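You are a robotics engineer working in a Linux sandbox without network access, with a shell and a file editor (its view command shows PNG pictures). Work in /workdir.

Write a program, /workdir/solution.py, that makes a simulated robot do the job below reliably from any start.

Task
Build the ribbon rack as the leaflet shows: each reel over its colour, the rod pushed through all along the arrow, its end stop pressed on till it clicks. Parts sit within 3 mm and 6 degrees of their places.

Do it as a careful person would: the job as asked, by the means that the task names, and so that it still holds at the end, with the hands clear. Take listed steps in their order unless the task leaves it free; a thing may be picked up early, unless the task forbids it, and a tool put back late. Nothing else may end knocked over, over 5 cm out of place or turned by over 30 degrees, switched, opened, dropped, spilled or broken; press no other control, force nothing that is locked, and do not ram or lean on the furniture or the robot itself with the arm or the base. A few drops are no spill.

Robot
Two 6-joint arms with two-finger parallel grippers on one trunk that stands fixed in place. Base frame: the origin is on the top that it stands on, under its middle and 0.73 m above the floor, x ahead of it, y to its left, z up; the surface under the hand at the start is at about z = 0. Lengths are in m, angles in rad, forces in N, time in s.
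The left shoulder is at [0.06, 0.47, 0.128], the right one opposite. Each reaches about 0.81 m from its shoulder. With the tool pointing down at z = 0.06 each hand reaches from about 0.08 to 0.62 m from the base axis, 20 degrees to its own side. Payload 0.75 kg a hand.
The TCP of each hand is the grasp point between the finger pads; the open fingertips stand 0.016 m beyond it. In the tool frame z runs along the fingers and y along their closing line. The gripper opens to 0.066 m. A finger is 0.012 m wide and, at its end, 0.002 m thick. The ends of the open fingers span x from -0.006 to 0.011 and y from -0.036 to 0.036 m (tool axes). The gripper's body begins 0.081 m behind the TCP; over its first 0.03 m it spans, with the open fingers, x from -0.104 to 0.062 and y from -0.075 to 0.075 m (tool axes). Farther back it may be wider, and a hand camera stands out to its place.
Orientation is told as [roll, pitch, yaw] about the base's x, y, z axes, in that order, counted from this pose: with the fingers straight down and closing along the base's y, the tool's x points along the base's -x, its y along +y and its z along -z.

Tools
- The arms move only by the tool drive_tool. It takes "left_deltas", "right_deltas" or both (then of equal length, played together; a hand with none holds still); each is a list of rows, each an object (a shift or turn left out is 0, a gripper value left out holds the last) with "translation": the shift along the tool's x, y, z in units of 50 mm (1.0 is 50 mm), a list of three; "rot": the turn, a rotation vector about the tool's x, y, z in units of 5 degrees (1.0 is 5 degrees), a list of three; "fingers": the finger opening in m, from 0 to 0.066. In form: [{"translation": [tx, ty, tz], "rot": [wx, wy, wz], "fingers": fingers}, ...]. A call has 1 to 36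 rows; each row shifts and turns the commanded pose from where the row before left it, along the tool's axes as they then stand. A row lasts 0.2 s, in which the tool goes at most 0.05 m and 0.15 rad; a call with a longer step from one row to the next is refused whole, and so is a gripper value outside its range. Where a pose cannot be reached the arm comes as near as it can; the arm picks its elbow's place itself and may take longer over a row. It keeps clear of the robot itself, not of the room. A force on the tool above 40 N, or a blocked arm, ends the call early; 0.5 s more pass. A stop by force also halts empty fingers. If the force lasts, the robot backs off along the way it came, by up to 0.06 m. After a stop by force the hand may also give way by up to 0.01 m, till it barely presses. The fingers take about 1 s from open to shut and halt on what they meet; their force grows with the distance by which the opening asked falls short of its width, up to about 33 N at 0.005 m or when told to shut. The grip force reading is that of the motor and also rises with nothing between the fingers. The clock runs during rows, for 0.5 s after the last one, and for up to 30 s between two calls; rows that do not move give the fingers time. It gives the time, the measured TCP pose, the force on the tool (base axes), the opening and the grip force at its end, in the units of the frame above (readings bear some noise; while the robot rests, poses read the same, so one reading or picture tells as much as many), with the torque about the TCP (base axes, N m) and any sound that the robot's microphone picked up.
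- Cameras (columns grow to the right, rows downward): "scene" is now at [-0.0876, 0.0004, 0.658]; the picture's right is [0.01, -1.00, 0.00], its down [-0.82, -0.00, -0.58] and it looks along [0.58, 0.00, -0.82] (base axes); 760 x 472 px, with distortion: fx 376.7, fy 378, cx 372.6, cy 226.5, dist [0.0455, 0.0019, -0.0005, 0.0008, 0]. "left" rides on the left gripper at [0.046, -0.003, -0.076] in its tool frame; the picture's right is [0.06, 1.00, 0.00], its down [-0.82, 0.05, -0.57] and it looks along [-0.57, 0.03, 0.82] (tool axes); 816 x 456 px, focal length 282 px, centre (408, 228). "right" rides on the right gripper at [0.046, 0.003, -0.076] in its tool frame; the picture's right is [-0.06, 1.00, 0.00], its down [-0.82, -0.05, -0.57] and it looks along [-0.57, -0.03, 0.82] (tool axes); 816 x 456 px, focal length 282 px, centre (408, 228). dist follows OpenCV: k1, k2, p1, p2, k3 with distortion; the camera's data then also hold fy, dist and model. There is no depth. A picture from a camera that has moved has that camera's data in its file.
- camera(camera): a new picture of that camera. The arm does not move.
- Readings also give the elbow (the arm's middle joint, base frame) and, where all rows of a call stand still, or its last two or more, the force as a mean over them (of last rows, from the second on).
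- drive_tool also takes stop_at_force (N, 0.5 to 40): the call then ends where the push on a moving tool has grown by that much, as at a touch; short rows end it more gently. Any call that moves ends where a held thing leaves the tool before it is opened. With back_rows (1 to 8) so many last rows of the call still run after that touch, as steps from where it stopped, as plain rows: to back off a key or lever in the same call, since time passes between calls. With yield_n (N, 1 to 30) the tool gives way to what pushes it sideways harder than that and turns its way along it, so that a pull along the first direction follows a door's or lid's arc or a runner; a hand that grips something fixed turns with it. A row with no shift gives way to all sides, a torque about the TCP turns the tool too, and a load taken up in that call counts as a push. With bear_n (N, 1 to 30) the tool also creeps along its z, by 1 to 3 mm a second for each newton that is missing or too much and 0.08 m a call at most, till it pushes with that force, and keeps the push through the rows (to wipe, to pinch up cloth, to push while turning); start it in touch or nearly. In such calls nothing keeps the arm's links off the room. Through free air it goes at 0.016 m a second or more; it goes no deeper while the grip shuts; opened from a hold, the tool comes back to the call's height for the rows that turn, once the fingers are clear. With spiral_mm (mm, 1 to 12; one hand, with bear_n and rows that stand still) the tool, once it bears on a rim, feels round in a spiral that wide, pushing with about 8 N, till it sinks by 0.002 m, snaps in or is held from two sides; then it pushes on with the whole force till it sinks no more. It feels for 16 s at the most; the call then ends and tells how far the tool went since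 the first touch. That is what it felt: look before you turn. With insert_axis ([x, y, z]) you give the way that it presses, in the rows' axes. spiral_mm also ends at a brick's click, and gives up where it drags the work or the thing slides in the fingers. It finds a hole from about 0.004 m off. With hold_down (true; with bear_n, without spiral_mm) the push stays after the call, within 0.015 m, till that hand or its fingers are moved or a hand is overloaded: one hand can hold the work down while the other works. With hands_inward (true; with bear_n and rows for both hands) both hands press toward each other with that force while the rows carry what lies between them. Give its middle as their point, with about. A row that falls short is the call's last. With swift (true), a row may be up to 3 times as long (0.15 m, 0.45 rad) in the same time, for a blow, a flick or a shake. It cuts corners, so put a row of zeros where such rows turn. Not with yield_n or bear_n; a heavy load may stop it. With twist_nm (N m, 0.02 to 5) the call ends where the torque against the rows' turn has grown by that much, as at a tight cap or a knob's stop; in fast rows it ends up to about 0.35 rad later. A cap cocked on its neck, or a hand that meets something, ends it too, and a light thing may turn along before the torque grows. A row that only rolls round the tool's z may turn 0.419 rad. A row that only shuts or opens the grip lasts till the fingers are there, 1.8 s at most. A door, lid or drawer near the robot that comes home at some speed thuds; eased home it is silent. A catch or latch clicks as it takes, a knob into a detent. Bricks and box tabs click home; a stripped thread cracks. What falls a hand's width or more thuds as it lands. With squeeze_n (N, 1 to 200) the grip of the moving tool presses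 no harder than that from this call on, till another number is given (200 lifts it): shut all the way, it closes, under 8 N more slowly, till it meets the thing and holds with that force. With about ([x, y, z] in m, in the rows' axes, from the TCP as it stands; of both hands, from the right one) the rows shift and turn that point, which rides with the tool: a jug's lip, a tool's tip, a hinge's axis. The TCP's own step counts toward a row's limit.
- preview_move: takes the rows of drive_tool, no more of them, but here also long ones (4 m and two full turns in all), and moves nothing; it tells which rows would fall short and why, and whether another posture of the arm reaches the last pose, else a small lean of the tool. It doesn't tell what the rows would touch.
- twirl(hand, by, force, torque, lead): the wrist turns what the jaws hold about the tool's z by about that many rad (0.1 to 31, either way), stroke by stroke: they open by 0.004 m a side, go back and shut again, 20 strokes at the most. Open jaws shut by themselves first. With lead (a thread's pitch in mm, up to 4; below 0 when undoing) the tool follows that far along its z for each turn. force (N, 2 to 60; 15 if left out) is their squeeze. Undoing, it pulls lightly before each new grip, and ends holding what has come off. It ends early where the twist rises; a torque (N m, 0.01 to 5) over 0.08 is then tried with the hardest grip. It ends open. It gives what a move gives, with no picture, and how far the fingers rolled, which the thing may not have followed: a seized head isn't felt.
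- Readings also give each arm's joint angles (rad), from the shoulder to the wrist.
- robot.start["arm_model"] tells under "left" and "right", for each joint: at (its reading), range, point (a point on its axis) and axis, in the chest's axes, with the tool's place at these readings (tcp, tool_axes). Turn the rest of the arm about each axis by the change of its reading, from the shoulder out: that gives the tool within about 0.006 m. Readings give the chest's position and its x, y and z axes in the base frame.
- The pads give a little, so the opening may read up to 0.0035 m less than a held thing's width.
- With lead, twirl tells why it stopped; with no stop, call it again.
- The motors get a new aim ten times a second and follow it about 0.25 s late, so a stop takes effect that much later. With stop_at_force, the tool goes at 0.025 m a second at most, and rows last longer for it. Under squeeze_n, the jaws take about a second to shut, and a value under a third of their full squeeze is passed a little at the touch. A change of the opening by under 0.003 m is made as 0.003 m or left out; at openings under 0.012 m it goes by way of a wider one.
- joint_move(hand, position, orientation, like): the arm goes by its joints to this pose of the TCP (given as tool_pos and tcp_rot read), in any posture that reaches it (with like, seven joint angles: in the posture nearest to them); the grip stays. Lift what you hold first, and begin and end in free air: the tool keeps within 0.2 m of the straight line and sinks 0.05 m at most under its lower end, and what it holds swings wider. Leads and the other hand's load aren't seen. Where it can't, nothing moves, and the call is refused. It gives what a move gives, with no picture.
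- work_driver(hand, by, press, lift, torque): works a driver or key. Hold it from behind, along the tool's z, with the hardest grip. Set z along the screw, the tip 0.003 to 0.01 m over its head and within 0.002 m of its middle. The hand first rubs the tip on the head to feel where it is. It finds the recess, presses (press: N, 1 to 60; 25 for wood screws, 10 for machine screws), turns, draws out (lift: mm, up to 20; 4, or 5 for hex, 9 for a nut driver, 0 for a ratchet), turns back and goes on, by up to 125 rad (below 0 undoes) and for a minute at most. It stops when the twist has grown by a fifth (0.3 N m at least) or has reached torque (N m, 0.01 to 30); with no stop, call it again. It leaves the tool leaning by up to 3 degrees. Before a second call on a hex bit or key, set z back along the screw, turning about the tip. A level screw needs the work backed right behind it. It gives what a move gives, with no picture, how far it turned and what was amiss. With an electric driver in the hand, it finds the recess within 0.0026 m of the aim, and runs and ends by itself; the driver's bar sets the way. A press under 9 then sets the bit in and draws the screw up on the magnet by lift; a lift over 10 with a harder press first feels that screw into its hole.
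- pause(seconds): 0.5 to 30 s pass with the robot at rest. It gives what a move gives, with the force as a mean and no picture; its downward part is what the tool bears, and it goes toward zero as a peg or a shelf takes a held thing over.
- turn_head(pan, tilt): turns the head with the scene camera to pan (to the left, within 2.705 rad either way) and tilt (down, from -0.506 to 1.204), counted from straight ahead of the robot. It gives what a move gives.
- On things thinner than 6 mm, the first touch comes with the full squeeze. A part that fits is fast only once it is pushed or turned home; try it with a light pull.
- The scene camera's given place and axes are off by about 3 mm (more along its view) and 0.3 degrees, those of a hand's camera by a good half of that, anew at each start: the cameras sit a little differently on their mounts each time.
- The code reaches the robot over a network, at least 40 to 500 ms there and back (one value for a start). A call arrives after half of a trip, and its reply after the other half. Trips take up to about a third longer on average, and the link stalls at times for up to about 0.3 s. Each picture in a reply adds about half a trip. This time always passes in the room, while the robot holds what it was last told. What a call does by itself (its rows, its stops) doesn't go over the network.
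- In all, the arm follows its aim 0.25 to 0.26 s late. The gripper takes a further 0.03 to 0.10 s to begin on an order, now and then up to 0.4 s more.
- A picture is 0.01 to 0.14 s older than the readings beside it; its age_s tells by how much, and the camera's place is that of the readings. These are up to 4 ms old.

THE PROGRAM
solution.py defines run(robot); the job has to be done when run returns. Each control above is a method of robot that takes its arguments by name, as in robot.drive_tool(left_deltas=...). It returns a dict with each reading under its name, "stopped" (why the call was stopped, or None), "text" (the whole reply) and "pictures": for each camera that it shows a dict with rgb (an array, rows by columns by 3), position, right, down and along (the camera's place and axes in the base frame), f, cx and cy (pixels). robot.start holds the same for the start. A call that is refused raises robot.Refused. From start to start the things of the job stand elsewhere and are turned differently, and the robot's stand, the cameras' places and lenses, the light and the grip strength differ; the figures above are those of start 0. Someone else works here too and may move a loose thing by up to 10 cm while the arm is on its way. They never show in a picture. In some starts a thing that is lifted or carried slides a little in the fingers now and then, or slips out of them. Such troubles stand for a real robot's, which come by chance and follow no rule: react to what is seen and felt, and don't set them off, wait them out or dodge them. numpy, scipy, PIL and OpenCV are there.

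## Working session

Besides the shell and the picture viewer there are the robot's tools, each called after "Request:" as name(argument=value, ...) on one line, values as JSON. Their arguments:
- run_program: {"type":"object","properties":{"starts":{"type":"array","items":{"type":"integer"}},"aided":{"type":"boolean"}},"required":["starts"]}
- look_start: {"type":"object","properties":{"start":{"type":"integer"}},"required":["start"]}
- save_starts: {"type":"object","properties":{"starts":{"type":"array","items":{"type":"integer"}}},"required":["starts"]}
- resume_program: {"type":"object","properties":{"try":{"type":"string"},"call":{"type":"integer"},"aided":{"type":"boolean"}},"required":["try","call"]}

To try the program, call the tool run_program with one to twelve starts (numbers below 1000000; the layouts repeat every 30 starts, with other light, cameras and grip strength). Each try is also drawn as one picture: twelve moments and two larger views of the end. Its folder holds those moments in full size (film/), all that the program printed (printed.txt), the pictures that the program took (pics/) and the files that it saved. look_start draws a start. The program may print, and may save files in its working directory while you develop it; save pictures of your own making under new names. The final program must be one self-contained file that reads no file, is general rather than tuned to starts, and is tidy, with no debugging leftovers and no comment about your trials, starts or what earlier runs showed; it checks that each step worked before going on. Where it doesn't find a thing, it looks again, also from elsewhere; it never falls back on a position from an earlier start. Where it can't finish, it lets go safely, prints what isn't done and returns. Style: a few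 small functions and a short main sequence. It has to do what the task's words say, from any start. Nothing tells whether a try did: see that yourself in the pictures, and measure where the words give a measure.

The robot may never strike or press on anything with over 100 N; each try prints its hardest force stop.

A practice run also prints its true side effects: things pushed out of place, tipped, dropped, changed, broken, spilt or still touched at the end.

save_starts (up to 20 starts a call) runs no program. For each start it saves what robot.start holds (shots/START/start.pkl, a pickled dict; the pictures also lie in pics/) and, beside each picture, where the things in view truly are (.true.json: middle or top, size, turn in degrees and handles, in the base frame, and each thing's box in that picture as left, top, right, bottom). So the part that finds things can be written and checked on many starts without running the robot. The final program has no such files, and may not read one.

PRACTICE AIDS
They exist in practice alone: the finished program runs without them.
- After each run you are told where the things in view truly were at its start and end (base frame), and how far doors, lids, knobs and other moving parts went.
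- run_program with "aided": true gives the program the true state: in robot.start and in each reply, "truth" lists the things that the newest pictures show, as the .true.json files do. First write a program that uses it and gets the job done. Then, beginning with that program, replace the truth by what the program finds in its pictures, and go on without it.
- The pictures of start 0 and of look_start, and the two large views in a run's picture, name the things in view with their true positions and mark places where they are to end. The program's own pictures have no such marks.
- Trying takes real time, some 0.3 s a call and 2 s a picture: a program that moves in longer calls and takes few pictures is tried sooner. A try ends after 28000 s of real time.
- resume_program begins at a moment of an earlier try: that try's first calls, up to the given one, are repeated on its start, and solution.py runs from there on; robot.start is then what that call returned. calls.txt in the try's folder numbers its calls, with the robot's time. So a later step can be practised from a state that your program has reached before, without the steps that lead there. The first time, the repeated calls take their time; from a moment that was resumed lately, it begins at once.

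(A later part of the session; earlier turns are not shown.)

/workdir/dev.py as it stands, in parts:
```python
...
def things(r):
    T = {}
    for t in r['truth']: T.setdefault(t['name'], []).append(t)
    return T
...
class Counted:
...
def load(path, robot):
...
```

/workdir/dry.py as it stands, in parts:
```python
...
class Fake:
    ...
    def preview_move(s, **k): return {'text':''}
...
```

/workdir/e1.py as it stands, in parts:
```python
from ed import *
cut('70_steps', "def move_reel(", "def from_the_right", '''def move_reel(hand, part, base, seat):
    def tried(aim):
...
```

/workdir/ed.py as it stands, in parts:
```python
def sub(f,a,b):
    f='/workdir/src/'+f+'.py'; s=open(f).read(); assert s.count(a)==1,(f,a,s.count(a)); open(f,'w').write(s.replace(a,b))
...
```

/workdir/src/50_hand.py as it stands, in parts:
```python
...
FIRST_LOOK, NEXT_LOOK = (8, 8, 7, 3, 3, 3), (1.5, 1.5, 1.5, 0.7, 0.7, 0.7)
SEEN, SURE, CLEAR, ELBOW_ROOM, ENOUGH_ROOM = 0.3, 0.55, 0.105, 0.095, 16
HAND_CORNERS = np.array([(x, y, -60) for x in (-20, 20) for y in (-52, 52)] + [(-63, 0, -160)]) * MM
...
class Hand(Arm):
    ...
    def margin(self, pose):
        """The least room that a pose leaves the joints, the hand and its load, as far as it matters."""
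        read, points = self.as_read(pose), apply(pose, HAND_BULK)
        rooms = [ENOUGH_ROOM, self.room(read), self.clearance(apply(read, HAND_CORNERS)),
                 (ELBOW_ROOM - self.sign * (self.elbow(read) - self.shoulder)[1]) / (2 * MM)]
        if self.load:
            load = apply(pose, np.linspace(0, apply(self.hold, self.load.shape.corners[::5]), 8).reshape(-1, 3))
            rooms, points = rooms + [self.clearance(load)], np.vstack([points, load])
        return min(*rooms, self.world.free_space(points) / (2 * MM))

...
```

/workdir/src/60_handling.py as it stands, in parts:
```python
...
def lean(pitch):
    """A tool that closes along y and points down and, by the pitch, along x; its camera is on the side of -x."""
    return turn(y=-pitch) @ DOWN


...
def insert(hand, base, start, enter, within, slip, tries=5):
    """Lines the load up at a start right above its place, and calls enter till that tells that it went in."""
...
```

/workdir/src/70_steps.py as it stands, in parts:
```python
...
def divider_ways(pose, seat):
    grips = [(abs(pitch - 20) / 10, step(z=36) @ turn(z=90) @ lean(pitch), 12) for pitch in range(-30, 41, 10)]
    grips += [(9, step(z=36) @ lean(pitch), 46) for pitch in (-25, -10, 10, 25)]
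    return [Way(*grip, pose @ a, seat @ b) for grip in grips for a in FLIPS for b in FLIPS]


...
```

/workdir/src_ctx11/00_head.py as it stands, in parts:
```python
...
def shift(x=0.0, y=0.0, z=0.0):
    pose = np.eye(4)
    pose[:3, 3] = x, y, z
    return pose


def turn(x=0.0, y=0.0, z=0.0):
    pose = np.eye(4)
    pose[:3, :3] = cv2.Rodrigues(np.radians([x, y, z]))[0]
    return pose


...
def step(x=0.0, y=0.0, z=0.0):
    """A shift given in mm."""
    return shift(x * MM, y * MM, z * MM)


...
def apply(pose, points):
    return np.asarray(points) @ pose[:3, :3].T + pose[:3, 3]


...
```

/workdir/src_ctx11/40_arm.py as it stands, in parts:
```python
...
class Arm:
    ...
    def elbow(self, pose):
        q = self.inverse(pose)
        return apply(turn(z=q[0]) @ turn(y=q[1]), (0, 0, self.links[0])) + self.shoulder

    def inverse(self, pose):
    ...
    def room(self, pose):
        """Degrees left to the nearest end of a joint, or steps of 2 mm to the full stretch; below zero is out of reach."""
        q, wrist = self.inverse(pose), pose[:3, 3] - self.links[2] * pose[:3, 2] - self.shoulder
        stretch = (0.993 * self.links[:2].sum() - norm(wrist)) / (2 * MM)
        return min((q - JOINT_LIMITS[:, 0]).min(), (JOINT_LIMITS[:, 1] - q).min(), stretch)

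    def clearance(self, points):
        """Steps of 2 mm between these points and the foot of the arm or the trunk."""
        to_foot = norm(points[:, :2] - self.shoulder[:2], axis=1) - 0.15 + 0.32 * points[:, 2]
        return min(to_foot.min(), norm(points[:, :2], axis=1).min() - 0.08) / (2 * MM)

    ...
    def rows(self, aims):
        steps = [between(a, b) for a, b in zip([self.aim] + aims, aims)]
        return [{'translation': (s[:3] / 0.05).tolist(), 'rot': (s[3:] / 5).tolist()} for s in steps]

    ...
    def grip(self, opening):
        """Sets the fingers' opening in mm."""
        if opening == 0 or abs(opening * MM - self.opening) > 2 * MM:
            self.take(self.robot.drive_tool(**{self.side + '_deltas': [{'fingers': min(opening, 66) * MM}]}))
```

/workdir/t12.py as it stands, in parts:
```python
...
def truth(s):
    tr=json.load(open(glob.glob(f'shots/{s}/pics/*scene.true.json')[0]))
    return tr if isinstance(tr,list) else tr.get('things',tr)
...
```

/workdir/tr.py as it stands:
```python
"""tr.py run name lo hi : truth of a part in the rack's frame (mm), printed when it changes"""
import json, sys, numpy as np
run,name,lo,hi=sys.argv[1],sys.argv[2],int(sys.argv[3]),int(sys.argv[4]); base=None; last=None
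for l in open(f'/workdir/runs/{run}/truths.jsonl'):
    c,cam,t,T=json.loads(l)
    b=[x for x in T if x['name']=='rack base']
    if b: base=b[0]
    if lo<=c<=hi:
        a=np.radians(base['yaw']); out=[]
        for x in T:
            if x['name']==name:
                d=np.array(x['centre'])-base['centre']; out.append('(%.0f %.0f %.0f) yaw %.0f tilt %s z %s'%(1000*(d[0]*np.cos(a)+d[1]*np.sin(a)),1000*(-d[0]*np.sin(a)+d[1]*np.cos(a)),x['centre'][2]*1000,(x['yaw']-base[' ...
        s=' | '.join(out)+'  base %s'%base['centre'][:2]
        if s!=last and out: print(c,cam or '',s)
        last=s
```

```bash
cd /workdir; cat > t50.py <<'E'
from dry import *
# distance of every part from the nearer shoulder, all layouts
for s in range(30):
    try: T=things({'truth':truth(s)})
    except Exception as e: print(s,e); continue
    out=[]
    for n,L in T.items():
        for t in L:
            c=np.array(t['centre']); d=min(norm(c[:2]-(0.06,0.47*k)) for k in (1,-1))
            if d<0.2 : out.append('%s %.3f (%.3f %.3f) yaw %.0f'%(n[:12],d,c[0],c[1],t.get('yaw',0)))
    print(s,' | '.join(out))
E
python3 t50.py
```

```text
0 divider 0.146 (0.182 0.390) yaw -90 | divider 0.174 (0.182 0.346) yaw -90 | reel rod 0.190 (0.197 -0.338) yaw 15
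1 reel rod 0.193 (0.241 -0.403) yaw 15
2 divider 0.199 (0.247 0.402) yaw -90
3 
4 
5 
6 divider 0.199 (0.211 0.341) yaw -120 | reel rod 0.168 (0.216 -0.407) yaw 2
7 
8 divider 0.184 (0.221 0.380) yaw -86
9 reel rod 0.171 (0.207 -0.382) yaw 0
10 divider 0.145 (0.116 0.336) yaw -84 | divider 0.187 (0.120 0.293) yaw -84
11 divider 0.151 (0.166 0.363) yaw -62 | divider 0.193 (0.187 0.325) yaw -62
12 divider 0.159 (0.160 0.346) yaw -72 | reel rod 0.175 (0.188 -0.351) yaw -2
13 divider 0.141 (0.177 0.392) yaw -66 | divider 0.179 (0.195 0.352) yaw -66 | reel rod 0.200 (0.210 -0.338) yaw -9
14 divider 0.164 (0.092 0.309) yaw -93 | reel rod 0.142 (0.187 -0.406) yaw 8 | black end st 0.192 (0.238 -0.397) yaw -172
15 divider 0.165 (0.220 0.430) yaw -105 | divider 0.170 (0.208 0.387) yaw -105 | divider 0.185 (0.197 0.345) yaw -105
16 divider 0.189 (0.215 0.361) yaw -95
17 divider 0.194 (0.222 0.364) yaw -106 | reel rod 0.176 (0.212 -0.382) yaw 27
18 
19 divider 0.132 (0.131 0.359) yaw -63 | divider 0.175 (0.151 0.320) yaw -63 | reel rod 0.196 (0.177 -0.313) yaw 16
20 divider 0.154 (0.193 0.392) yaw -92 | divider 0.179 (0.191 0.348) yaw -92
21 divider 0.190 (0.218 0.364) yaw -70 | reel rod 0.194 (0.238 -0.393) yaw 17
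22 divider 0.185 (0.226 0.389) yaw -83 | reel rod 0.189 (0.209 -0.354) yaw 23
23 divider 0.196 (0.108 0.280) yaw -93
24 divider 0.161 (0.207 0.405) yaw -92 | divider 0.182 (0.206 0.361) yaw -92
25 divider 0.190 (0.207 0.350) yaw -118
26 divider 0.183 (0.164 0.319) yaw -75
27 divider 0.153 (0.199 0.405) yaw -77 | divider 0.184 (0.209 0.362) yaw -77
28 divider 0.182 (0.226 0.395) yaw -97 | divider 0.199 (0.220 0.352) yaw -97
29 divider 0.147 (0.099 0.328) yaw -73 | divider 0.191 (0.111 0.286) yaw -73 | reel rod 0.151 (0.182 -0.381) yaw 0 | black end st 0.195 (0.233 -0.380) yaw 180
```

```bash
cd /workdir; cat > solution.py <<'E'
import sys; sys.path.insert(0,'/workdir')
from dev import *
def run(robot):
    robot = Counted(robot)
    kit, hands = load('/workdir/runs/061_start103/divider_6.state', robot)
    hand=hands[0]; part=max(kit.dividers,key=lambda b:b.pose[1,3])
    hand.grip(28)
    seen=set()
    for pitch in (30,40,50,60):
      for fl in FLIPS:
        for zz in (0,50):
          pose=step(z=zz)@part.pose@fl@step(z=36)@turn(z=90)@lean(pitch)
          if hand.margin(pose)<-15: continue
          inward=(hand.shoulder-pose[:3,3])*(1,1,0); inward/=norm(inward)
          res=[]
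          for d in (0,8,16,24,32):
            p=shift(*d*MM*inward)@pose
            line=hand.line(hand.aim, step(z=100)@pose,1)
            t=robot.preview_move(left_deltas=hand.rows([line[len(line)//2],line[-1],p]))['text']
            res.append('%d:%s(q3 %.0f cl %.1f)'%(d,'X' if 'fall short' in t else 'ok',hand.inverse(p)[2],hand.clearance(apply(p,HAND_CORNERS))))
            if 'fall short' in t:
                if len(seen)<3: seen.add(t); print(t)
                break
          print(pitch,zz,round(hand.margin(pose),1),*res)
E
```

```text
(no output)
```

Request:
resume_program(try="061_start103", call=269)

```text
start 103: the program ran to its end; ended at 555 s after 15 calls; force stops 0; side effects: none; picture: runs/062_start103/film.png
truly, at the start (base frame, m): rack base middle [0.36, -0.012, 0.021], turned -80.0 degrees; divider middle [0.177, 0.392, 0.037], turned -66.0 degrees; divider middle [0.195, 0.352, 0.037], turned -66.0 degrees; divider middle [0.213, 0.312, 0.037], turned -66.0 degrees; divider middle [0.231, 0.271, 0.037], turned -66.0 degrees; divider middle [0.248, 0.231, 0.037], turned -66.0 degrees; divider middle [0.266, 0.191, 0.037], turned -66.0 degrees; red ribbon reel middle [0.375, 0.31, 0.034], turned -17.0 degrees; yellow ribbon reel middle [0.424, 0.467, 0.034], turned -17.0 degrees; green ribbon reel middle [0.358, 0.257, 0.034], turned -17.0 degrees; blue ribbon reel middle [0.391, 0.362, 0.034], turned -17.0 degrees; purple ribbon reel middle [0.408, 0.415, 0.034], turned -17.0 degrees; reel rod middle [0.21, -0.339, 0.025], turned -9.0 degrees; guide bar middle [0.494, -0.4, 0.005], turned 158.0 degrees; brass inch scale middle [0.215, 0.028, 0.019], turned -102.0 degrees; black end stop middle [0.261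, -0.345, 0.016], turned 171.0 degrees
truly, at the end (base frame, m): rack base middle [0.36, -0.012, 0.021], turned -80.0 degrees; divider middle [0.176, 0.393, 0.037], turned -66.0 degrees; divider middle [0.367, 0.05, 0.041], turned 100.0 degrees; divider middle [0.373, 0.011, 0.041], turned -80.0 degrees; divider middle [0.381, -0.029, 0.041], turned -80.0 degrees; divider middle [0.388, -0.068, 0.041], turned -79.0 degrees; divider middle [0.395, -0.107, 0.041], turned -80.0 degrees; red ribbon reel middle [0.375, 0.31, 0.034], turned -17.0 degrees; yellow ribbon reel middle [0.424, 0.467, 0.034], turned -17.0 degrees; green ribbon reel middle [0.358, 0.257, 0.034], turned -17.0 degrees; blue ribbon reel middle [0.391, 0.362, 0.034], turned -17.0 degrees; purple ribbon reel middle [0.408, 0.415, 0.034], turned -17.0 degrees; reel rod middle [0.21, -0.339, 0.025], turned -9.0 degrees; guide bar middle [0.494, -0.4, 0.005], turned 158.0 degrees; brass inch scale middle [0.215, 0.028, 0.019], turned -102.0 degrees; black end stop middle [0.261, -0.345, 0.016], turned 171.0 degrees
left hand would fall short: row 3 (row 3: the arm would meet the robot's body; short by 0.04 m and 0.0 rad; no clear posture reaches the last pose from here; it does with the tool turned by [0.209, 0.087, -0.122] rad about the base axes)
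30 0 0.0 0:X(q3 136 cl -4.4)
left hand would fall short: row 3 (row 3: the arm would meet the robot's body; short by 0.006 m and 0.0 rad; no clear posture reaches the last pose from here)
30 50 8.0 0:ok(q3 131 cl 3.6) 8:X(q3 133 cl -0.2)
left hand would fall short: row 3 (row 3: the arm would meet the robot's body; short by 0.024 m and 0.0 rad; no clear posture reaches the last pose from here; it does with the tool turned by [0.192, 0.07, -0.175] rad about the base axes)
40 0 4.0 0:X(q3 133 cl -0.6)
40 50 12.0 0:ok(q3 129 cl 7.4) 8:X(q3 130 cl 3.7)
50 0 7.6 0:ok(q3 130 cl 2.7) 8:X(q3 131 cl -0.8)
50 50 11.8 0:ok(q3 127 cl 10.7) 8:X(q3 128 cl 7.2)
60 0 4.8 0:ok(q3 126 cl 5.5) 8:X(q3 128 cl 2.0)
60 50 8.7 0:ok(q3 125 cl 13.5) 8:X(q3 126 cl 10.0)
```

```bash
cd /workdir; cat > solution.py <<'E'
import sys; sys.path.insert(0,'/workdir')
from dev import *
def run(robot):
    robot = Counted(robot)
    kit, hands = load('/workdir/runs/061_start103/divider_6.state', robot)
    hand=hands[0]
    hand.grip(28)
    D=[]
    def ok(p,far):
        line=hand.line(hand.aim, step(z=100)@far,1)
        t=robot.preview_move(left_deltas=hand.rows([line[len(line)//2],line[-1],far,p]))['text']
        return 'fall short' not in t, t
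    for bear in (-15,-35,-60,-85):
      for rel in (-60,-30,0,30,60):
        row=[]
        for pitch in (20,35,50,62):
          def P(r): return shift(*hand.shoulder[:2],0.042)@turn(z=bear)@shift(r)@turn(z=180+rel)@lean(pitch)
          far=P(0.2); lo,hi=0.09,0.2
          o,t=ok(far,far)
          if not o: row.append('  --   '); continue
          for _ in range(5):
            mid=(lo+hi)/2; o,t=ok(P(mid),far)
            if o: hi=mid
            else: lo=mid; why=t
          D.append((bear,rel,pitch,hi,P(hi),why))
          row.append('%3.0f(%4.1f%s)'%(hi*1000,hand.clearance(apply(P(hi),HAND_CORNERS)),'' if 'body' in why else '?'))
        print(bear,rel,*row)
    pickle.dump(D,open('limits.pkl','wb'))
E
```

```text
(no output)
```

Request:
resume_program(try="061_start103", call=269)

```text
start 103: the program ran to its end; ended at 651 s after 401 calls; force stops 0; side effects: none; picture: runs/063_start103/film.png
truly, at the start (base frame, m): rack base middle [0.36, -0.012, 0.021], turned -80.0 degrees; divider middle [0.177, 0.392, 0.037], turned -66.0 degrees; divider middle [0.195, 0.352, 0.037], turned -66.0 degrees; divider middle [0.213, 0.312, 0.037], turned -66.0 degrees; divider middle [0.231, 0.271, 0.037], turned -66.0 degrees; divider middle [0.248, 0.231, 0.037], turned -66.0 degrees; divider middle [0.266, 0.191, 0.037], turned -66.0 degrees; red ribbon reel middle [0.375, 0.31, 0.034], turned -17.0 degrees; yellow ribbon reel middle [0.424, 0.467, 0.034], turned -17.0 degrees; green ribbon reel middle [0.358, 0.257, 0.034], turned -17.0 degrees; blue ribbon reel middle [0.391, 0.362, 0.034], turned -17.0 degrees; purple ribbon reel middle [0.408, 0.415, 0.034], turned -17.0 degrees; reel rod middle [0.21, -0.339, 0.025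], turned -9.0 degrees; guide bar middle [0.494, -0.4, 0.005], turned 158.0 degrees; brass inch scale middle [0.215, 0.028, 0.019], turned -102.0 degrees; black end stop middle [0.261, -0.345, 0.016], turned 171.0 degrees
truly, at the end (base frame, m): rack base middle [0.36, -0.012, 0.021], turned -80.0 degrees; divider middle [0.176, 0.393, 0.037], turned -66.0 degrees; divider middle [0.367, 0.05, 0.041], turned 100.0 degrees; divider middle [0.373, 0.011, 0.041], turned -80.0 degrees; divider middle [0.381, -0.029, 0.041], turned -80.0 degrees; divider middle [0.388, -0.068, 0.041], turned -79.0 degrees; divider middle [0.395, -0.107, 0.041], turned -80.0 degrees; red ribbon reel middle [0.375, 0.31, 0.034], turned -17.0 degrees; yellow ribbon reel middle [0.424, 0.467, 0.034], turned -17.0 degrees; green ribbon reel middle [0.358, 0.257, 0.034], turned -17.0 degrees; blue ribbon reel middle [0.391, 0.362, 0.034], turned -17.0 degrees; purple ribbon reel middle [0.408, 0.415, 0.034], turned -17.0 degrees; reel rod middle [0.21, -0.339, 0.025], turned -9.0 degrees; guide bar middle [0.494, -0.4, 0.005], turned 158.0 degrees; brass inch scale middle [0.215, 0.028, 0.019], turned -102.0 degrees; black end stop middle [0.261, -0.345, 0.016], turned 171.0 degrees
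-15 -60 152(-2.6) 145(-0.3) 138( 1.6) 135( 3.2)
-15 -30 135( 1.5) 128( 6.1) 131(14.0) 135(19.5)
-15 0   --      --      --      --   
-15 30 128(-1.6) 124( 4.5) 131(14.0) 131(18.0)
-15 60 145(-5.9) 135(-5.0) 131(-1.5) 135( 3.2)
-35 -60 152(-2.6) 142(-1.9) 138( 1.6) 135( 3.2)
-35 -30 135( 1.5) 131( 7.6) 135(15.6) 138(21.1)
-35 0   --      --      --      --   
-35 30 135( 1.5) 131( 7.6) 135(15.6) 135(19.5)
-35 60 152(-2.6) 145(-0.3) 135( 0.1) 135( 3.2)
-60 -60 138(-9.2) 131(-6.6) 128(-3.0) 131( 1.8)
-60 -30 121(-4.8) 121( 2.9) 124(10.9) 128(16.4)
-60 0   --      --      --      --   
-60 30 135( 1.5) 124( 4.5) 128(12.5) 128(16.4)
-60 60 145(-5.9) 142(-1.9) 135( 0.1) 131( 1.8)
-85 -60 142(-7.6) 138(-3.4) 131(-1.5) 128( 0.3)
-85 -30 131(-0.1) 121( 2.9) 124(10.9) 124(14.9)
-85 0   --      --      --      --   
-85 30 121(-4.8) 114(-0.1) 118( 7.9) 118(11.8)
-85 60 135(-10.9) 128(-8.2) 124(-4.5) 124(-1.2)
```

```bash
cd /workdir; cp -r src src_ctx12; cat ed.py; python3 - <<'E'
from ed import *
sub('70_steps','''    grips += [(9, step(z=36) @ lean(pitch), 46)''','''    grips += [(pitch / 15 + edge / 20, step(0, -edge, 39) @ turn(z=90) @ lean(pitch), 12) for pitch in (35, 45) for edge in (10, 20)]
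    grips += [(9, step(z=36) @ lean(pitch), 46)''')
sub('50_hand','''        rooms = [ENOUGH_ROOM, self.room(read), self.clearance(apply(read, HAND_CORNERS)),
                 (ELBOW_ROOM - self.sign * (self.elbow(read) - self.shoulder)[1]) / (2 * MM)]
''','''        rooms = [ENOUGH_ROOM, self.room(read), self.clearance(apply(read, HAND_CORNERS)),
                 (norm(read[:2, 3] - self.shoulder[:2]) - FOOT) / (2 * MM),
                 (ELBOW_ROOM - self.sign * (self.elbow(read) - self.shoulder)[1]) / (2 * MM)]
''')
sub('50_hand','SEEN, SURE, CLEAR, ELBOW_ROOM, ENOUGH_ROOM = 0.3, 0.55, 0.105, 0.095, 16','SEEN, SURE, CLEAR, FOOT, ELBOW_ROOM, ENOUGH_ROOM = 0.3, 0.55, 0.105, 0.13, 0.095, 16')
E
for s in 13 19 0 10 29; do V=1 python3 dry.py $s | grep -v FLY | cut -c1-230 | awk 'NR==1|| /WAY/' | sed -n '1p;7p;13p'; done
```

```text
def sub(f,a,b):
    f='/workdir/src/'+f+'.py'; s=open(f).read(); assert s.count(a)==1,(f,a,s.count(a)); open(f,'w').write(s.replace(a,b))
def cut(f,a,b,new):
    f='/workdir/src/'+f+'.py'; s=open(f).read(); i=s.index(a); j=s.index(b,i) if b else len(s); open(f,'w').write(s[:i]+new+s[j:])
13 leaf 0.51 0.02 -96 wall -0.61 0.60 rows 3842 |  | fly 0 35s
 WAY left 16.0 0.0 0.0 12 [-31.0, 6.0, 127.0, -19.0, 61.0, 136.0] [-62.0, 53.0, 53.0, 20.0, 69.0, -79.0]
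 WAY right 12.3 3.7 5.9 24 [68.0, 48.0, 56.0, -33.0, 60.0, 71.0] [62.0, 36.0, 78.0, -36.0, 50.0, 72.0]
19 leaf 0.51 -0.01 -95 wall -0.60 0.60 rows 3438 |  | fly 0 35s
 WAY left 15.0 1.0 0.0 12 [-85.0, 6.0, 131.0, 32.0, 60.0, -132.0] [-61.0, 52.0, 57.0, 29.0, 56.0, -67.0]
 WAY right 12.3 3.7 5.9 24 [63.0, 49.0, 55.0, -35.0, 67.0, 82.0] [61.0, 41.0, 69.0, -36.0, 62.0, 84.0]
0 leaf 0.49 0.12 -90 wall -0.60 0.61 rows 3101 |  | fly 0 30s
 WAY left 5.4 0.0 0.0 12 [-23.0, -3.0, 135.0, -8.0, 66.0, 162.0] [-53.0, 37.0, 80.0, 17.0, 48.0, -48.0]
 WAY left 16.0 0.0 5.7 24 [-43.0, 13.0, 111.0, 20.0, 49.0, -70.0] [-54.0, 37.0, 71.0, 13.0, 59.0, -46.0]
10 leaf 0.48 0.00 -90 wall -0.61 0.61 rows 2838 |  | fly 1 26s
 WAY left -0.2 4.0 0.0 12 [-28.0, 13.0, 131.0, -24.0, 78.0, 160.0] [-59.0, 29.0, 104.0, 73.0, 26.0, -98.0]
 WAY right 13.2 2.8 0.0 9.8 [11.0, 3.0, 134.0, 27.0, 54.0, -87.0] [43.0, -1.0, 127.0, 10.0, 39.0, -31.0]
29 leaf 0.47 -0.10 -91 wall -0.65 0.55 rows 3688 | threa:self=2() | fly 0 30s
 WAY left 12.5 3.5 0.0 12 [-107.0, 18.0, 123.0, 38.0, 72.0, -147.0] [-72.0, 58.0, 51.0, 48.0, 65.0, -93.0]
 WAY right 12.3 3.7 5.9 24 [68.0, 49.0, 55.0, -34.0, 65.0, 78.0] [61.0, 29.0, 88.0, -39.0, 50.0, 81.0]
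```

```bash
cd /workdir; python3 tq.py 061_start101 divider | tail -60 | cut -c1-250
```

```text
  DOWN -7 [-2.4 4.5 8.2 1.2 0.7 0.5] [ 0.3  0.5 12.5] 187    T(18 -27 53) yaw 1 tilt 0
  THEN resting [-1.9 5.3 -0.0 0.0 0.4 0.7] 188    T(18 -27 53) yaw 1 tilt 0
 START divider 0 [-0.5 -0.2 1.5 0.2 0.3 0.1] 201    T(19 17 64) yaw 0 tilt 1
  DOWN 7 [0.1 1.1 8.3 0.1 -0.1 -0.1] [0.6 0.8 4.9] 202    T(20 18 48) yaw 0 tilt 0
  DOWN 0.50 [0.1 1.2 1.9 0.1 -0.1 -0.1] [-0.1  0.9  4.7] 203    T(20 18 42) yaw 0 tilt 0
 SEATED divider True [0.4 0.8 -1.3 0.1 0.1 -0.3] 208    T(20 18 41) yaw 0 tilt 0
SAVED divider 4 after call 208 time 466.10
 WAY left 14.00 2.00 0.00 12 [-24.0, 17.0, 122.0, -33.0, 71.0, 146.0] [-62.0, 55.0, 55.0, 42.0, 53.0, -77.0] 
  DOWN -7 [1.6 -0.3 0.2 0.1 -0.5 -0.1] [  4.5 -12.8   0.8] 229    T(-18 -34 53) yaw 0 tilt 1
  THEN resting [1.9 -1.1 -0.0 -0.0 -0.6 -0.8] 230    T(-18 -34 53) yaw 0 tilt 1
 START divider 0 [-0.5 0.4 -1.9 0.0 0.1 0.1] 239    T(-21 18 61) yaw 0 tilt 0
  DOWN 7 [0.3 0.5 8.3 0.2 -0.1 -0.2] [ 1.7 -1.2  4.3] 240    T(-20 18 49) yaw 0 tilt 0
  DOWN 0.50 [-0.0 0.7 2.4 0.2 -0.1 -0.1] [ 1.3 -1.5  3.6] 241    T(-20 18 43) yaw 0 tilt 0
 SEATED divider True [0.2 -0.5 -0.3 -0.3 -0.0 -0.2] 246    T(-20 18 41) yaw 0 tilt 0
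SAVED divider 5 after call 246 time 556.80
 WAY left 8.00 2.00 0.00 12 [-18.0, 12.0, 129.0, -30.0, 72.0, 151.0] [-60.0, 49.0, 67.0, 45.0, 48.0, -80.0] 
  DOWN -7 [2.8 0.9 0.5 0.6 -0.5 -0.4] [-0.1 -1.9 12. ] 268    T(-56 -33 53) yaw 0 tilt 0
  THEN resting [3.8 0.2 0.0 0.0 -0.2 -1.0] 269    T(-56 -33 53) yaw 0 tilt 0
 START divider 0 [-0.5 -0.5 -1.0 -0.4 0.0 0.1] 276    T(-61 17 62) yaw 0 tilt 1
  DOWN 7 [-0.1 1.1 10.1 0.3 0.0 -0.1] [ 1.3 -1.6  4.9] 277    T(-60 18 51) yaw 0 tilt 1
  SPIRAL [  0.6   0.1 -11.2] None 
 START divider 1 [0.5 -0.1 1.5 0.1 -0.1 -0.0] 286    T(-60 16 65) yaw 0 tilt 1
  DOWN 7 [-0.6 -0.6 10.7 0.3 0.1 -0.1] [-2.3  2.2  5.4] 287    T(-60 16 52) yaw 0 tilt 1
   STOPPED 288 stopped in row 3 (left hand): it sank and bears again, or is held from two sides; the commanded pose is now the measured one 
  SPIRAL [-0.8 -0.3 -9.9] stopped in row 3 (left hand): it sank and bears again, or is held from two sides; the commanded pose is now the measured one 
TROUBLE divider 5 the base is not where it was 
SAVED divider 5 trouble1 after call 293 time 687.80
 WAY left 16.00 0.00 0.00 12 [-55.0, 54.0, 50.0, 17.0, 63.0, -55.0] [-55.0, 54.0, 50.0, 17.0, 63.0, -55.0] 
  DOWN -7 [1.6 0.6 -0.1 0.5 -0.3 -0.0] [ 0.  -1.4 10.4] 321    T(-58 -30 58) yaw 0 tilt 19
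  THEN resting [2.5 1.4 0.0 -0.0 -0.5 -0.2] 322    T(-58 -30 58) yaw 0 tilt 19
 START divider 0 [0.2 0.1 1.3 -0.3 -0.2 -0.2] 331    T(-60 18 69) yaw 0 tilt 20
  DOWN 7 [0.2 -0.0 7.7 0.1 0.2 -0.1] [1.2 0.3 4.1] 332    T(-60 18 54) yaw 0 tilt 19
  DOWN 0.50 [-0.1 -0.4 0.8 0.1 0.2 -0.1] [ 1.7 -2.7  3.4] 333    T(-60 18 47) yaw 0 tilt 19
 SEATED divider True [0.3 -1.6 3.6 -8.7 0.2 -0.1] 338    T(-60 18 46) yaw 0 tilt 20
TROUBLE divider 5 the divider does not sit right 
SAVED divider 5 trouble2 after call 338 time 794.60
 WAY left 14.00 2.00 0.00 12 [-57.0, 50.0, 60.0, 31.0, 53.0, -66.0] [-60.0, 49.0, 67.0, 45.0, 48.0, -80.0] 
  DOWN -7 [1.7 2.5 2.1 0.6 -0.3 -0.2] [-0.8 -1.6 12.6] 365    T(-58 -30 56) yaw 0 tilt 10
  THEN resting [2.3 -1.1 0.0 -0.0 -0.3 -0.6] 366    T(-57 -30 56) yaw 0 tilt 10
 START divider 0 [0.1 -0.2 1.1 0.1 -0.2 0.2] 375    T(-60 21 67) yaw 0 tilt 10
  DOWN 7 [0.2 0.6 6.7 0.1 0.3 -0.1] [-0.2 -1.1  3.9] 376    T(-60 21 50) yaw 0 tilt 11
  DOWN 0.50 [-0.4 1.6 3.2 0.5 0.1 -0.1] [ 1.1 -0.5  5. ] 377    T(-60 22 47) yaw 0 tilt 10
 SEATED divider True [0.3 -0.9 5.3 -13.0 -0.1 -0.3] 382    T(-60 23 46) yaw 0 tilt 14
TROUBLE divider 5 the divider does not sit right 
SAVED divider 5 trouble3 after call 382 time 894.60
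 WAY left 14.00 2.00 0.00 12 [-56.0, 52.0, 56.0, 24.0, 57.0, -60.0] [-60.0, 49.0, 67.0, 45.0, 47.0, -80.0] 
  DOWN -7 [0.9 2.3 -0.5 0.3 -0.2 0.1] [-0.9 -3.   9.8] 409    T(-58 -28 53) yaw 0 tilt 0
  THEN resting [0.8 4.2 -0.0 0.0 -0.0 -0.2] 410    T(-58 -28 53) yaw 0 tilt 0
 START divider 0 [-0.0 0.2 0.4 0.1 -0.1 0.1] 417    T(-60 18 63) yaw 0 tilt 0
  DOWN 7 [-0.5 0.8 7.5 0.2 -0.1 -0.0] [ 1.3 -2.   4.3] 418    T(-60 18 48) yaw 0 tilt 0
  DOWN 0.50 [-0.8 1.1 0.4 0.1 0.1 -0.1] [-0.9  0.9  4.2] 419    T(-20 18 41) yaw 0 tilt 0
 SEATED divider True [0.1 -0.0 -0.7 -0.7 -0.1 -0.1] 424    T(-20 18 41) yaw 0 tilt 0
SAVED divider 6 after call 424 time 997.70
 WAY left 2.88 9 0.00 46 [-49.0, 3.0, 132.0, 5.0, 70.0, 9.0] [-39.0, 48.0, 63.0, -25.0, 58.0, -112.0] 
  DOWN -7 [-1.5 -1.8 1.4 -0.6 0.7 0.3] [-0.6  0.9 14.5] 443    T(-79 -30 53) yaw 1 tilt 0
  THEN resting [-0.9 -1.3 -0.0 0.0 0.1 0.6] 444    T(-79 -30 53) yaw 1 tilt 0
 START divider 0 [0.2 0.5 1.6 -0.1 0.1 -0.1] 455    T(-100 17 64) yaw 0 tilt 0
  DOWN 7 [-0.0 -1.1 7.8 0.2 -0.0 -0.0] [ 2.3 -0.6  2.9] 456    T(-99 19 48) yaw 0 tilt 0
  DOWN 0.50 [-0.3 -1.2 1.4 0.1 0.1 0.0] [2.  0.5 3.8] 457    T(-20 18 41) yaw 0 tilt 0
 SEATED divider True [-0.0 1.2 -2.0 0.6 0.1 0.0] 462    T(-20 18 41) yaw 0 tilt 0
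```

```bash
cd /workdir; awk '/SAVED divider 5 after/{f=1} /SAVED divider 5 trouble2/{f=0} f' runs/061_start101/log.txt | grep -v "back\|forth\|find" | cut -c1-200
```

```text
SAVED divider 5 after call 246 time 556.80
PLAN divider [('left', 8, -60)]
 WAY left 8.00 2.00 0.00 12 [-18.0, 12.0, 129.0, -30.0, 72.0, 151.0] [-60.0, 49.0, 67.0, 45.0, 48.0, -80.0]
  sight left divider tray 0.76 357 [-14.1 16.6 -2.4 3.6 -0.3 -0.8]
  sight left divider tray 0.76 392 [-0.6 -0.4 -0.1 1.3 0.2 -0.1]
  measure left divider 0.97 116 [-0.3 0.3 -0.1 -0.3 0.3 0.3]
  [d023_pick call 255]
   settle 0 [2.6 0.4 0.6 0.2 -0.1 -0.4]
   settle 1 [1.3 -1.1 0.3 0.1 -0.1 -0.2]
  at part [0.5 -0.4 -0.4 0.2 -0.1 0.1]
  hold 10.90 [-0.0 -0.1 0.9 -0.1 0.0 0.0]
  sight left base 0.83 691 [9.0 18.1 9.8 0.8 -2.8 -4.0]
  measure left divider 0.62 108 [-0.1 -0.2 -0.0 -0.1 0.1 -0.1]
  DOWN -7 [2.8 0.9 0.5 0.6 -0.5 -0.4] [-0.1 -1.9 12. ] 268
  sight left base 0.81 686 [-1.3 1.6 -0.3 -0.3 -0.9 -0.4]
  measure left divider 0.57 106 [0.1 -0.1 0.0 -0.0 0.2 0.0]
  [d024_resting call 269]
  THEN resting [3.8 0.2 0.0 0.0 -0.2 -1.0] 269
  sight left base 0.68 769 [0.8 -0.8 0.2 0.6 0.6 0.1]
  measure left divider 0.75 104 [0.2 0.0 0.0 -0.0 0.3 0.0]
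  [d025_above call 272]
   settle 0 [-0.3 -3.1 -1.7 -0.2 0.0 -0.0]
   settle 1 [-0.5 -0.5 -1.0 -0.4 0.0 0.1]
 START divider 0 [-0.5 -0.5 -1.0 -0.4 0.0 0.1] 276
  DOWN 7 [-0.1 1.1 10.1 0.3 0.0 -0.1] [ 1.3 -1.6  4.9] 277
  SPIRAL [  0.6   0.1 -11.2] None
 INSERT failed divider 0
  sight left base 0.69 768 [0.1 -0.0 -0.3 -0.0 0.1 -0.0]
  measure left divider 0.71 106 [-0.2 0.3 0.0 0.0 0.0 0.0]
  [d026_above call 282]
   settle 0 [-0.3 0.7 1.9 0.1 -0.1 0.2]
   settle 1 [0.5 -0.1 1.5 0.1 -0.1 -0.0]
 START divider 1 [0.5 -0.1 1.5 0.1 -0.1 -0.0] 286
  DOWN 7 [-0.6 -0.6 10.7 0.3 0.1 -0.1] [-2.3  2.2  5.4] 287
   STOPPED 288 stopped in row 3 (left hand): it sank and bears again, or is held from two sides; the commanded pose is now the measured one
  SPIRAL [-0.8 -0.3 -9.9] stopped in row 3 (left hand): it sank and bears again, or is held from two sides; the commanded pose is now the measured one
 INSERT ok divider 1
  sight left base 0.87 37 [1.5 -0.3 -1.1 0.6 0.3 -0.2]
  [d027_lost call 293]
TROUBLE divider 5 the base is not where it was
SAVED divider 5 trouble1 after call 293 time 687.80
  [d028_scene call 302]
PLAN divider [('left', 16, -60)]
 WAY left 16.00 0.00 0.00 12 [-55.0, 54.0, 50.0, 17.0, 63.0, -55.0] [-55.0, 54.0, 50.0, 17.0, 63.0, -55.0]
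  sight left base 0.73 731 [2.8 -4.8 -2.1 -0.9 1.2 1.2]
  sight left base 0.76 778 [0.0 0.2 -0.4 -0.3 0.0 -0.2]
  measure left divider 0.62 112 [0.3 -0.5 0.0 -0.0 -0.2 0.1]
  [d029_pick call 310]
   settle 0 [1.0 0.3 0.7 0.1 0.3 0.1]
  at part [-0.1 -0.7 -0.4 -0.0 0.3 0.1]
  hold 10.90 [0.0 0.1 1.5 0.0 -0.0 -0.0]
  sight left base 0.84 744 [-0.1 1.4 0.1 -0.3 -0.6 -0.2]
  measure left divider 0.32 97 [0.1 -0.0 0.0 -0.0 -0.1 0.1]
  DOWN -7 [1.6 0.6 -0.1 0.5 -0.3 -0.0] [ 0.  -1.4 10.4] 321
  sight left base 0.80 566 [-0.5 0.7 0.4 -0.1 -0.1 -0.2]
  measure left divider 0.41 95 [0.2 0.7 0.0 -0.0 -0.2 0.0]
  [d030_resting call 322]
  THEN resting [2.5 1.4 0.0 -0.0 -0.5 -0.2] 322
  sight left base 0.75 675 [0.5 -1.6 -0.5 0.3 0.2 0.2]
  measure left divider 0.42 97 [-0.1 -0.0 -0.0 -0.0 -0.3 -0.0]
  [d031_above call 325]
   settle 0 [-0.0 -1.1 -2.5 -0.2 0.0 0.2]
   settle 1 [-0.5 1.0 0.3 -0.0 0.1 -0.0]
   settle 2 [0.2 0.1 1.3 -0.3 -0.2 -0.2]
 START divider 0 [0.2 0.1 1.3 -0.3 -0.2 -0.2] 331
  DOWN 7 [0.2 -0.0 7.7 0.1 0.2 -0.1] [1.2 0.3 4.1] 332
  DOWN 0.50 [-0.1 -0.4 0.8 0.1 0.2 -0.1] [ 1.7 -2.7  3.4] 333
 INSERT ok divider 0
  sight left base 0.78 360 [1.3 -1.2 0.1 0.5 0.1 -0.1]
  measure left divider 0.54 80 [0.3 -1.6 3.6 -8.7 0.2 -0.1]
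 SEATED divider True [0.3 -1.6 3.6 -8.7 0.2 -0.1] 338
  [d032_seated call 338]
TROUBLE divider 5 the divider does not sit right
```

```bash
cd /workdir; R=runs/061_start101; python3 mont.py $R/d027_lost.jpg $R/d029_pick.jpg $R/d030_resting.jpg $R/d032_seated.jpg -c 2 -s 0.9 -o v/a.png; python3 tr.py 061_start101 divider 288 325 | cut -c1-200 | head -40
```

```text
288  (-373 -282 37) yaw 34 tilt 0 z [0.006, 0.067] | (-59 18 46) yaw -180 tilt 21 z [0.01, 0.083] | (-20 18 41) yaw -180 tilt 0 z [0.01, 0.071] | (20 18 41) yaw -180 tilt 0 z [0.01, 0.071] | (59 18 41
289  (-373 -282 37) yaw 34 tilt 0 z [0.006, 0.067] | (-60 18 46) yaw -180 tilt 20 z [0.01, 0.083] | (-20 18 41) yaw -180 tilt 0 z [0.01, 0.071] | (20 18 41) yaw -180 tilt 0 z [0.01, 0.071] | (59 18 41
316  (-373 -282 37) yaw 34 tilt 0 z [0.006, 0.067] | (-59 18 46) yaw -180 tilt 20 z [0.01, 0.083] | (-20 18 41) yaw -180 tilt 0 z [0.01, 0.071] | (20 18 41) yaw -180 tilt 0 z [0.01, 0.071] | (59 18 41
317  (-373 -282 37) yaw 34 tilt 0 z [0.006, 0.067] | (-60 17 59) yaw -180 tilt 20 z [0.022, 0.095] | (-20 18 41) yaw -180 tilt 0 z [0.01, 0.071] | (20 18 41) yaw -180 tilt 0 z [0.01, 0.071] | (59 18 4
318  (-373 -282 37) yaw 34 tilt 0 z [0.006, 0.067] | (-62 16 141) yaw -179 tilt 20 z [0.104, 0.177] | (-20 18 41) yaw -180 tilt 0 z [0.01, 0.071] | (20 18 41) yaw -180 tilt 0 z [0.01, 0.071] | (59 18 
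319  (-373 -282 37) yaw 34 tilt 0 z [0.006, 0.067] | (-59 -31 83) yaw -180 tilt 20 z [0.046, 0.12] | (-20 18 41) yaw -180 tilt 0 z [0.01, 0.071] | (20 18 41) yaw -180 tilt 0 z [0.01, 0.071] | (59 18 4
320 left (-373 -282 37) yaw 34 tilt 0 z [0.006, 0.067] | (-59 -30 83) yaw -180 tilt 20 z [0.046, 0.119] | (-20 18 41) yaw -180 tilt 0 z [0.01, 0.071] | (20 18 41) yaw -180 tilt 0 z [0.01, 0.071] | (59
321  (-373 -282 37) yaw 34 tilt 0 z [0.006, 0.067] | (-58 -30 58) yaw -180 tilt 19 z [0.022, 0.094] | (-20 18 41) yaw -180 tilt 0 z [0.01, 0.071] | (20 18 41) yaw -180 tilt 0 z [0.01, 0.071] | (59 18 
323  (-373 -282 37) yaw 34 tilt 0 z [0.006, 0.067] | (-59 -30 65) yaw -180 tilt 19 z [0.028, 0.101] | (-20 18 41) yaw -180 tilt 0 z [0.01, 0.071] | (20 18 41) yaw -180 tilt 0 z [0.01, 0.071] | (59 18 
324  (-373 -282 37) yaw 34 tilt 0 z [0.006, 0.067] | (-64 18 69) yaw -180 tilt 19 z [0.033, 0.106] | (-20 18 41) yaw -180 tilt 0 z [0.01, 0.071] | (20 18 41) yaw -180 tilt 0 z [0.01, 0.071] | (59 18 4
325 left (-373 -282 37) yaw 34 tilt 0 z [0.006, 0.067] | (-63 18 69) yaw -180 tilt 19 z [0.033, 0.106] | (-20 18 41) yaw -180 tilt 0 z [0.01, 0.071] | (20 18 41) yaw -180 tilt 0 z [0.01, 0.071] | (59 
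```

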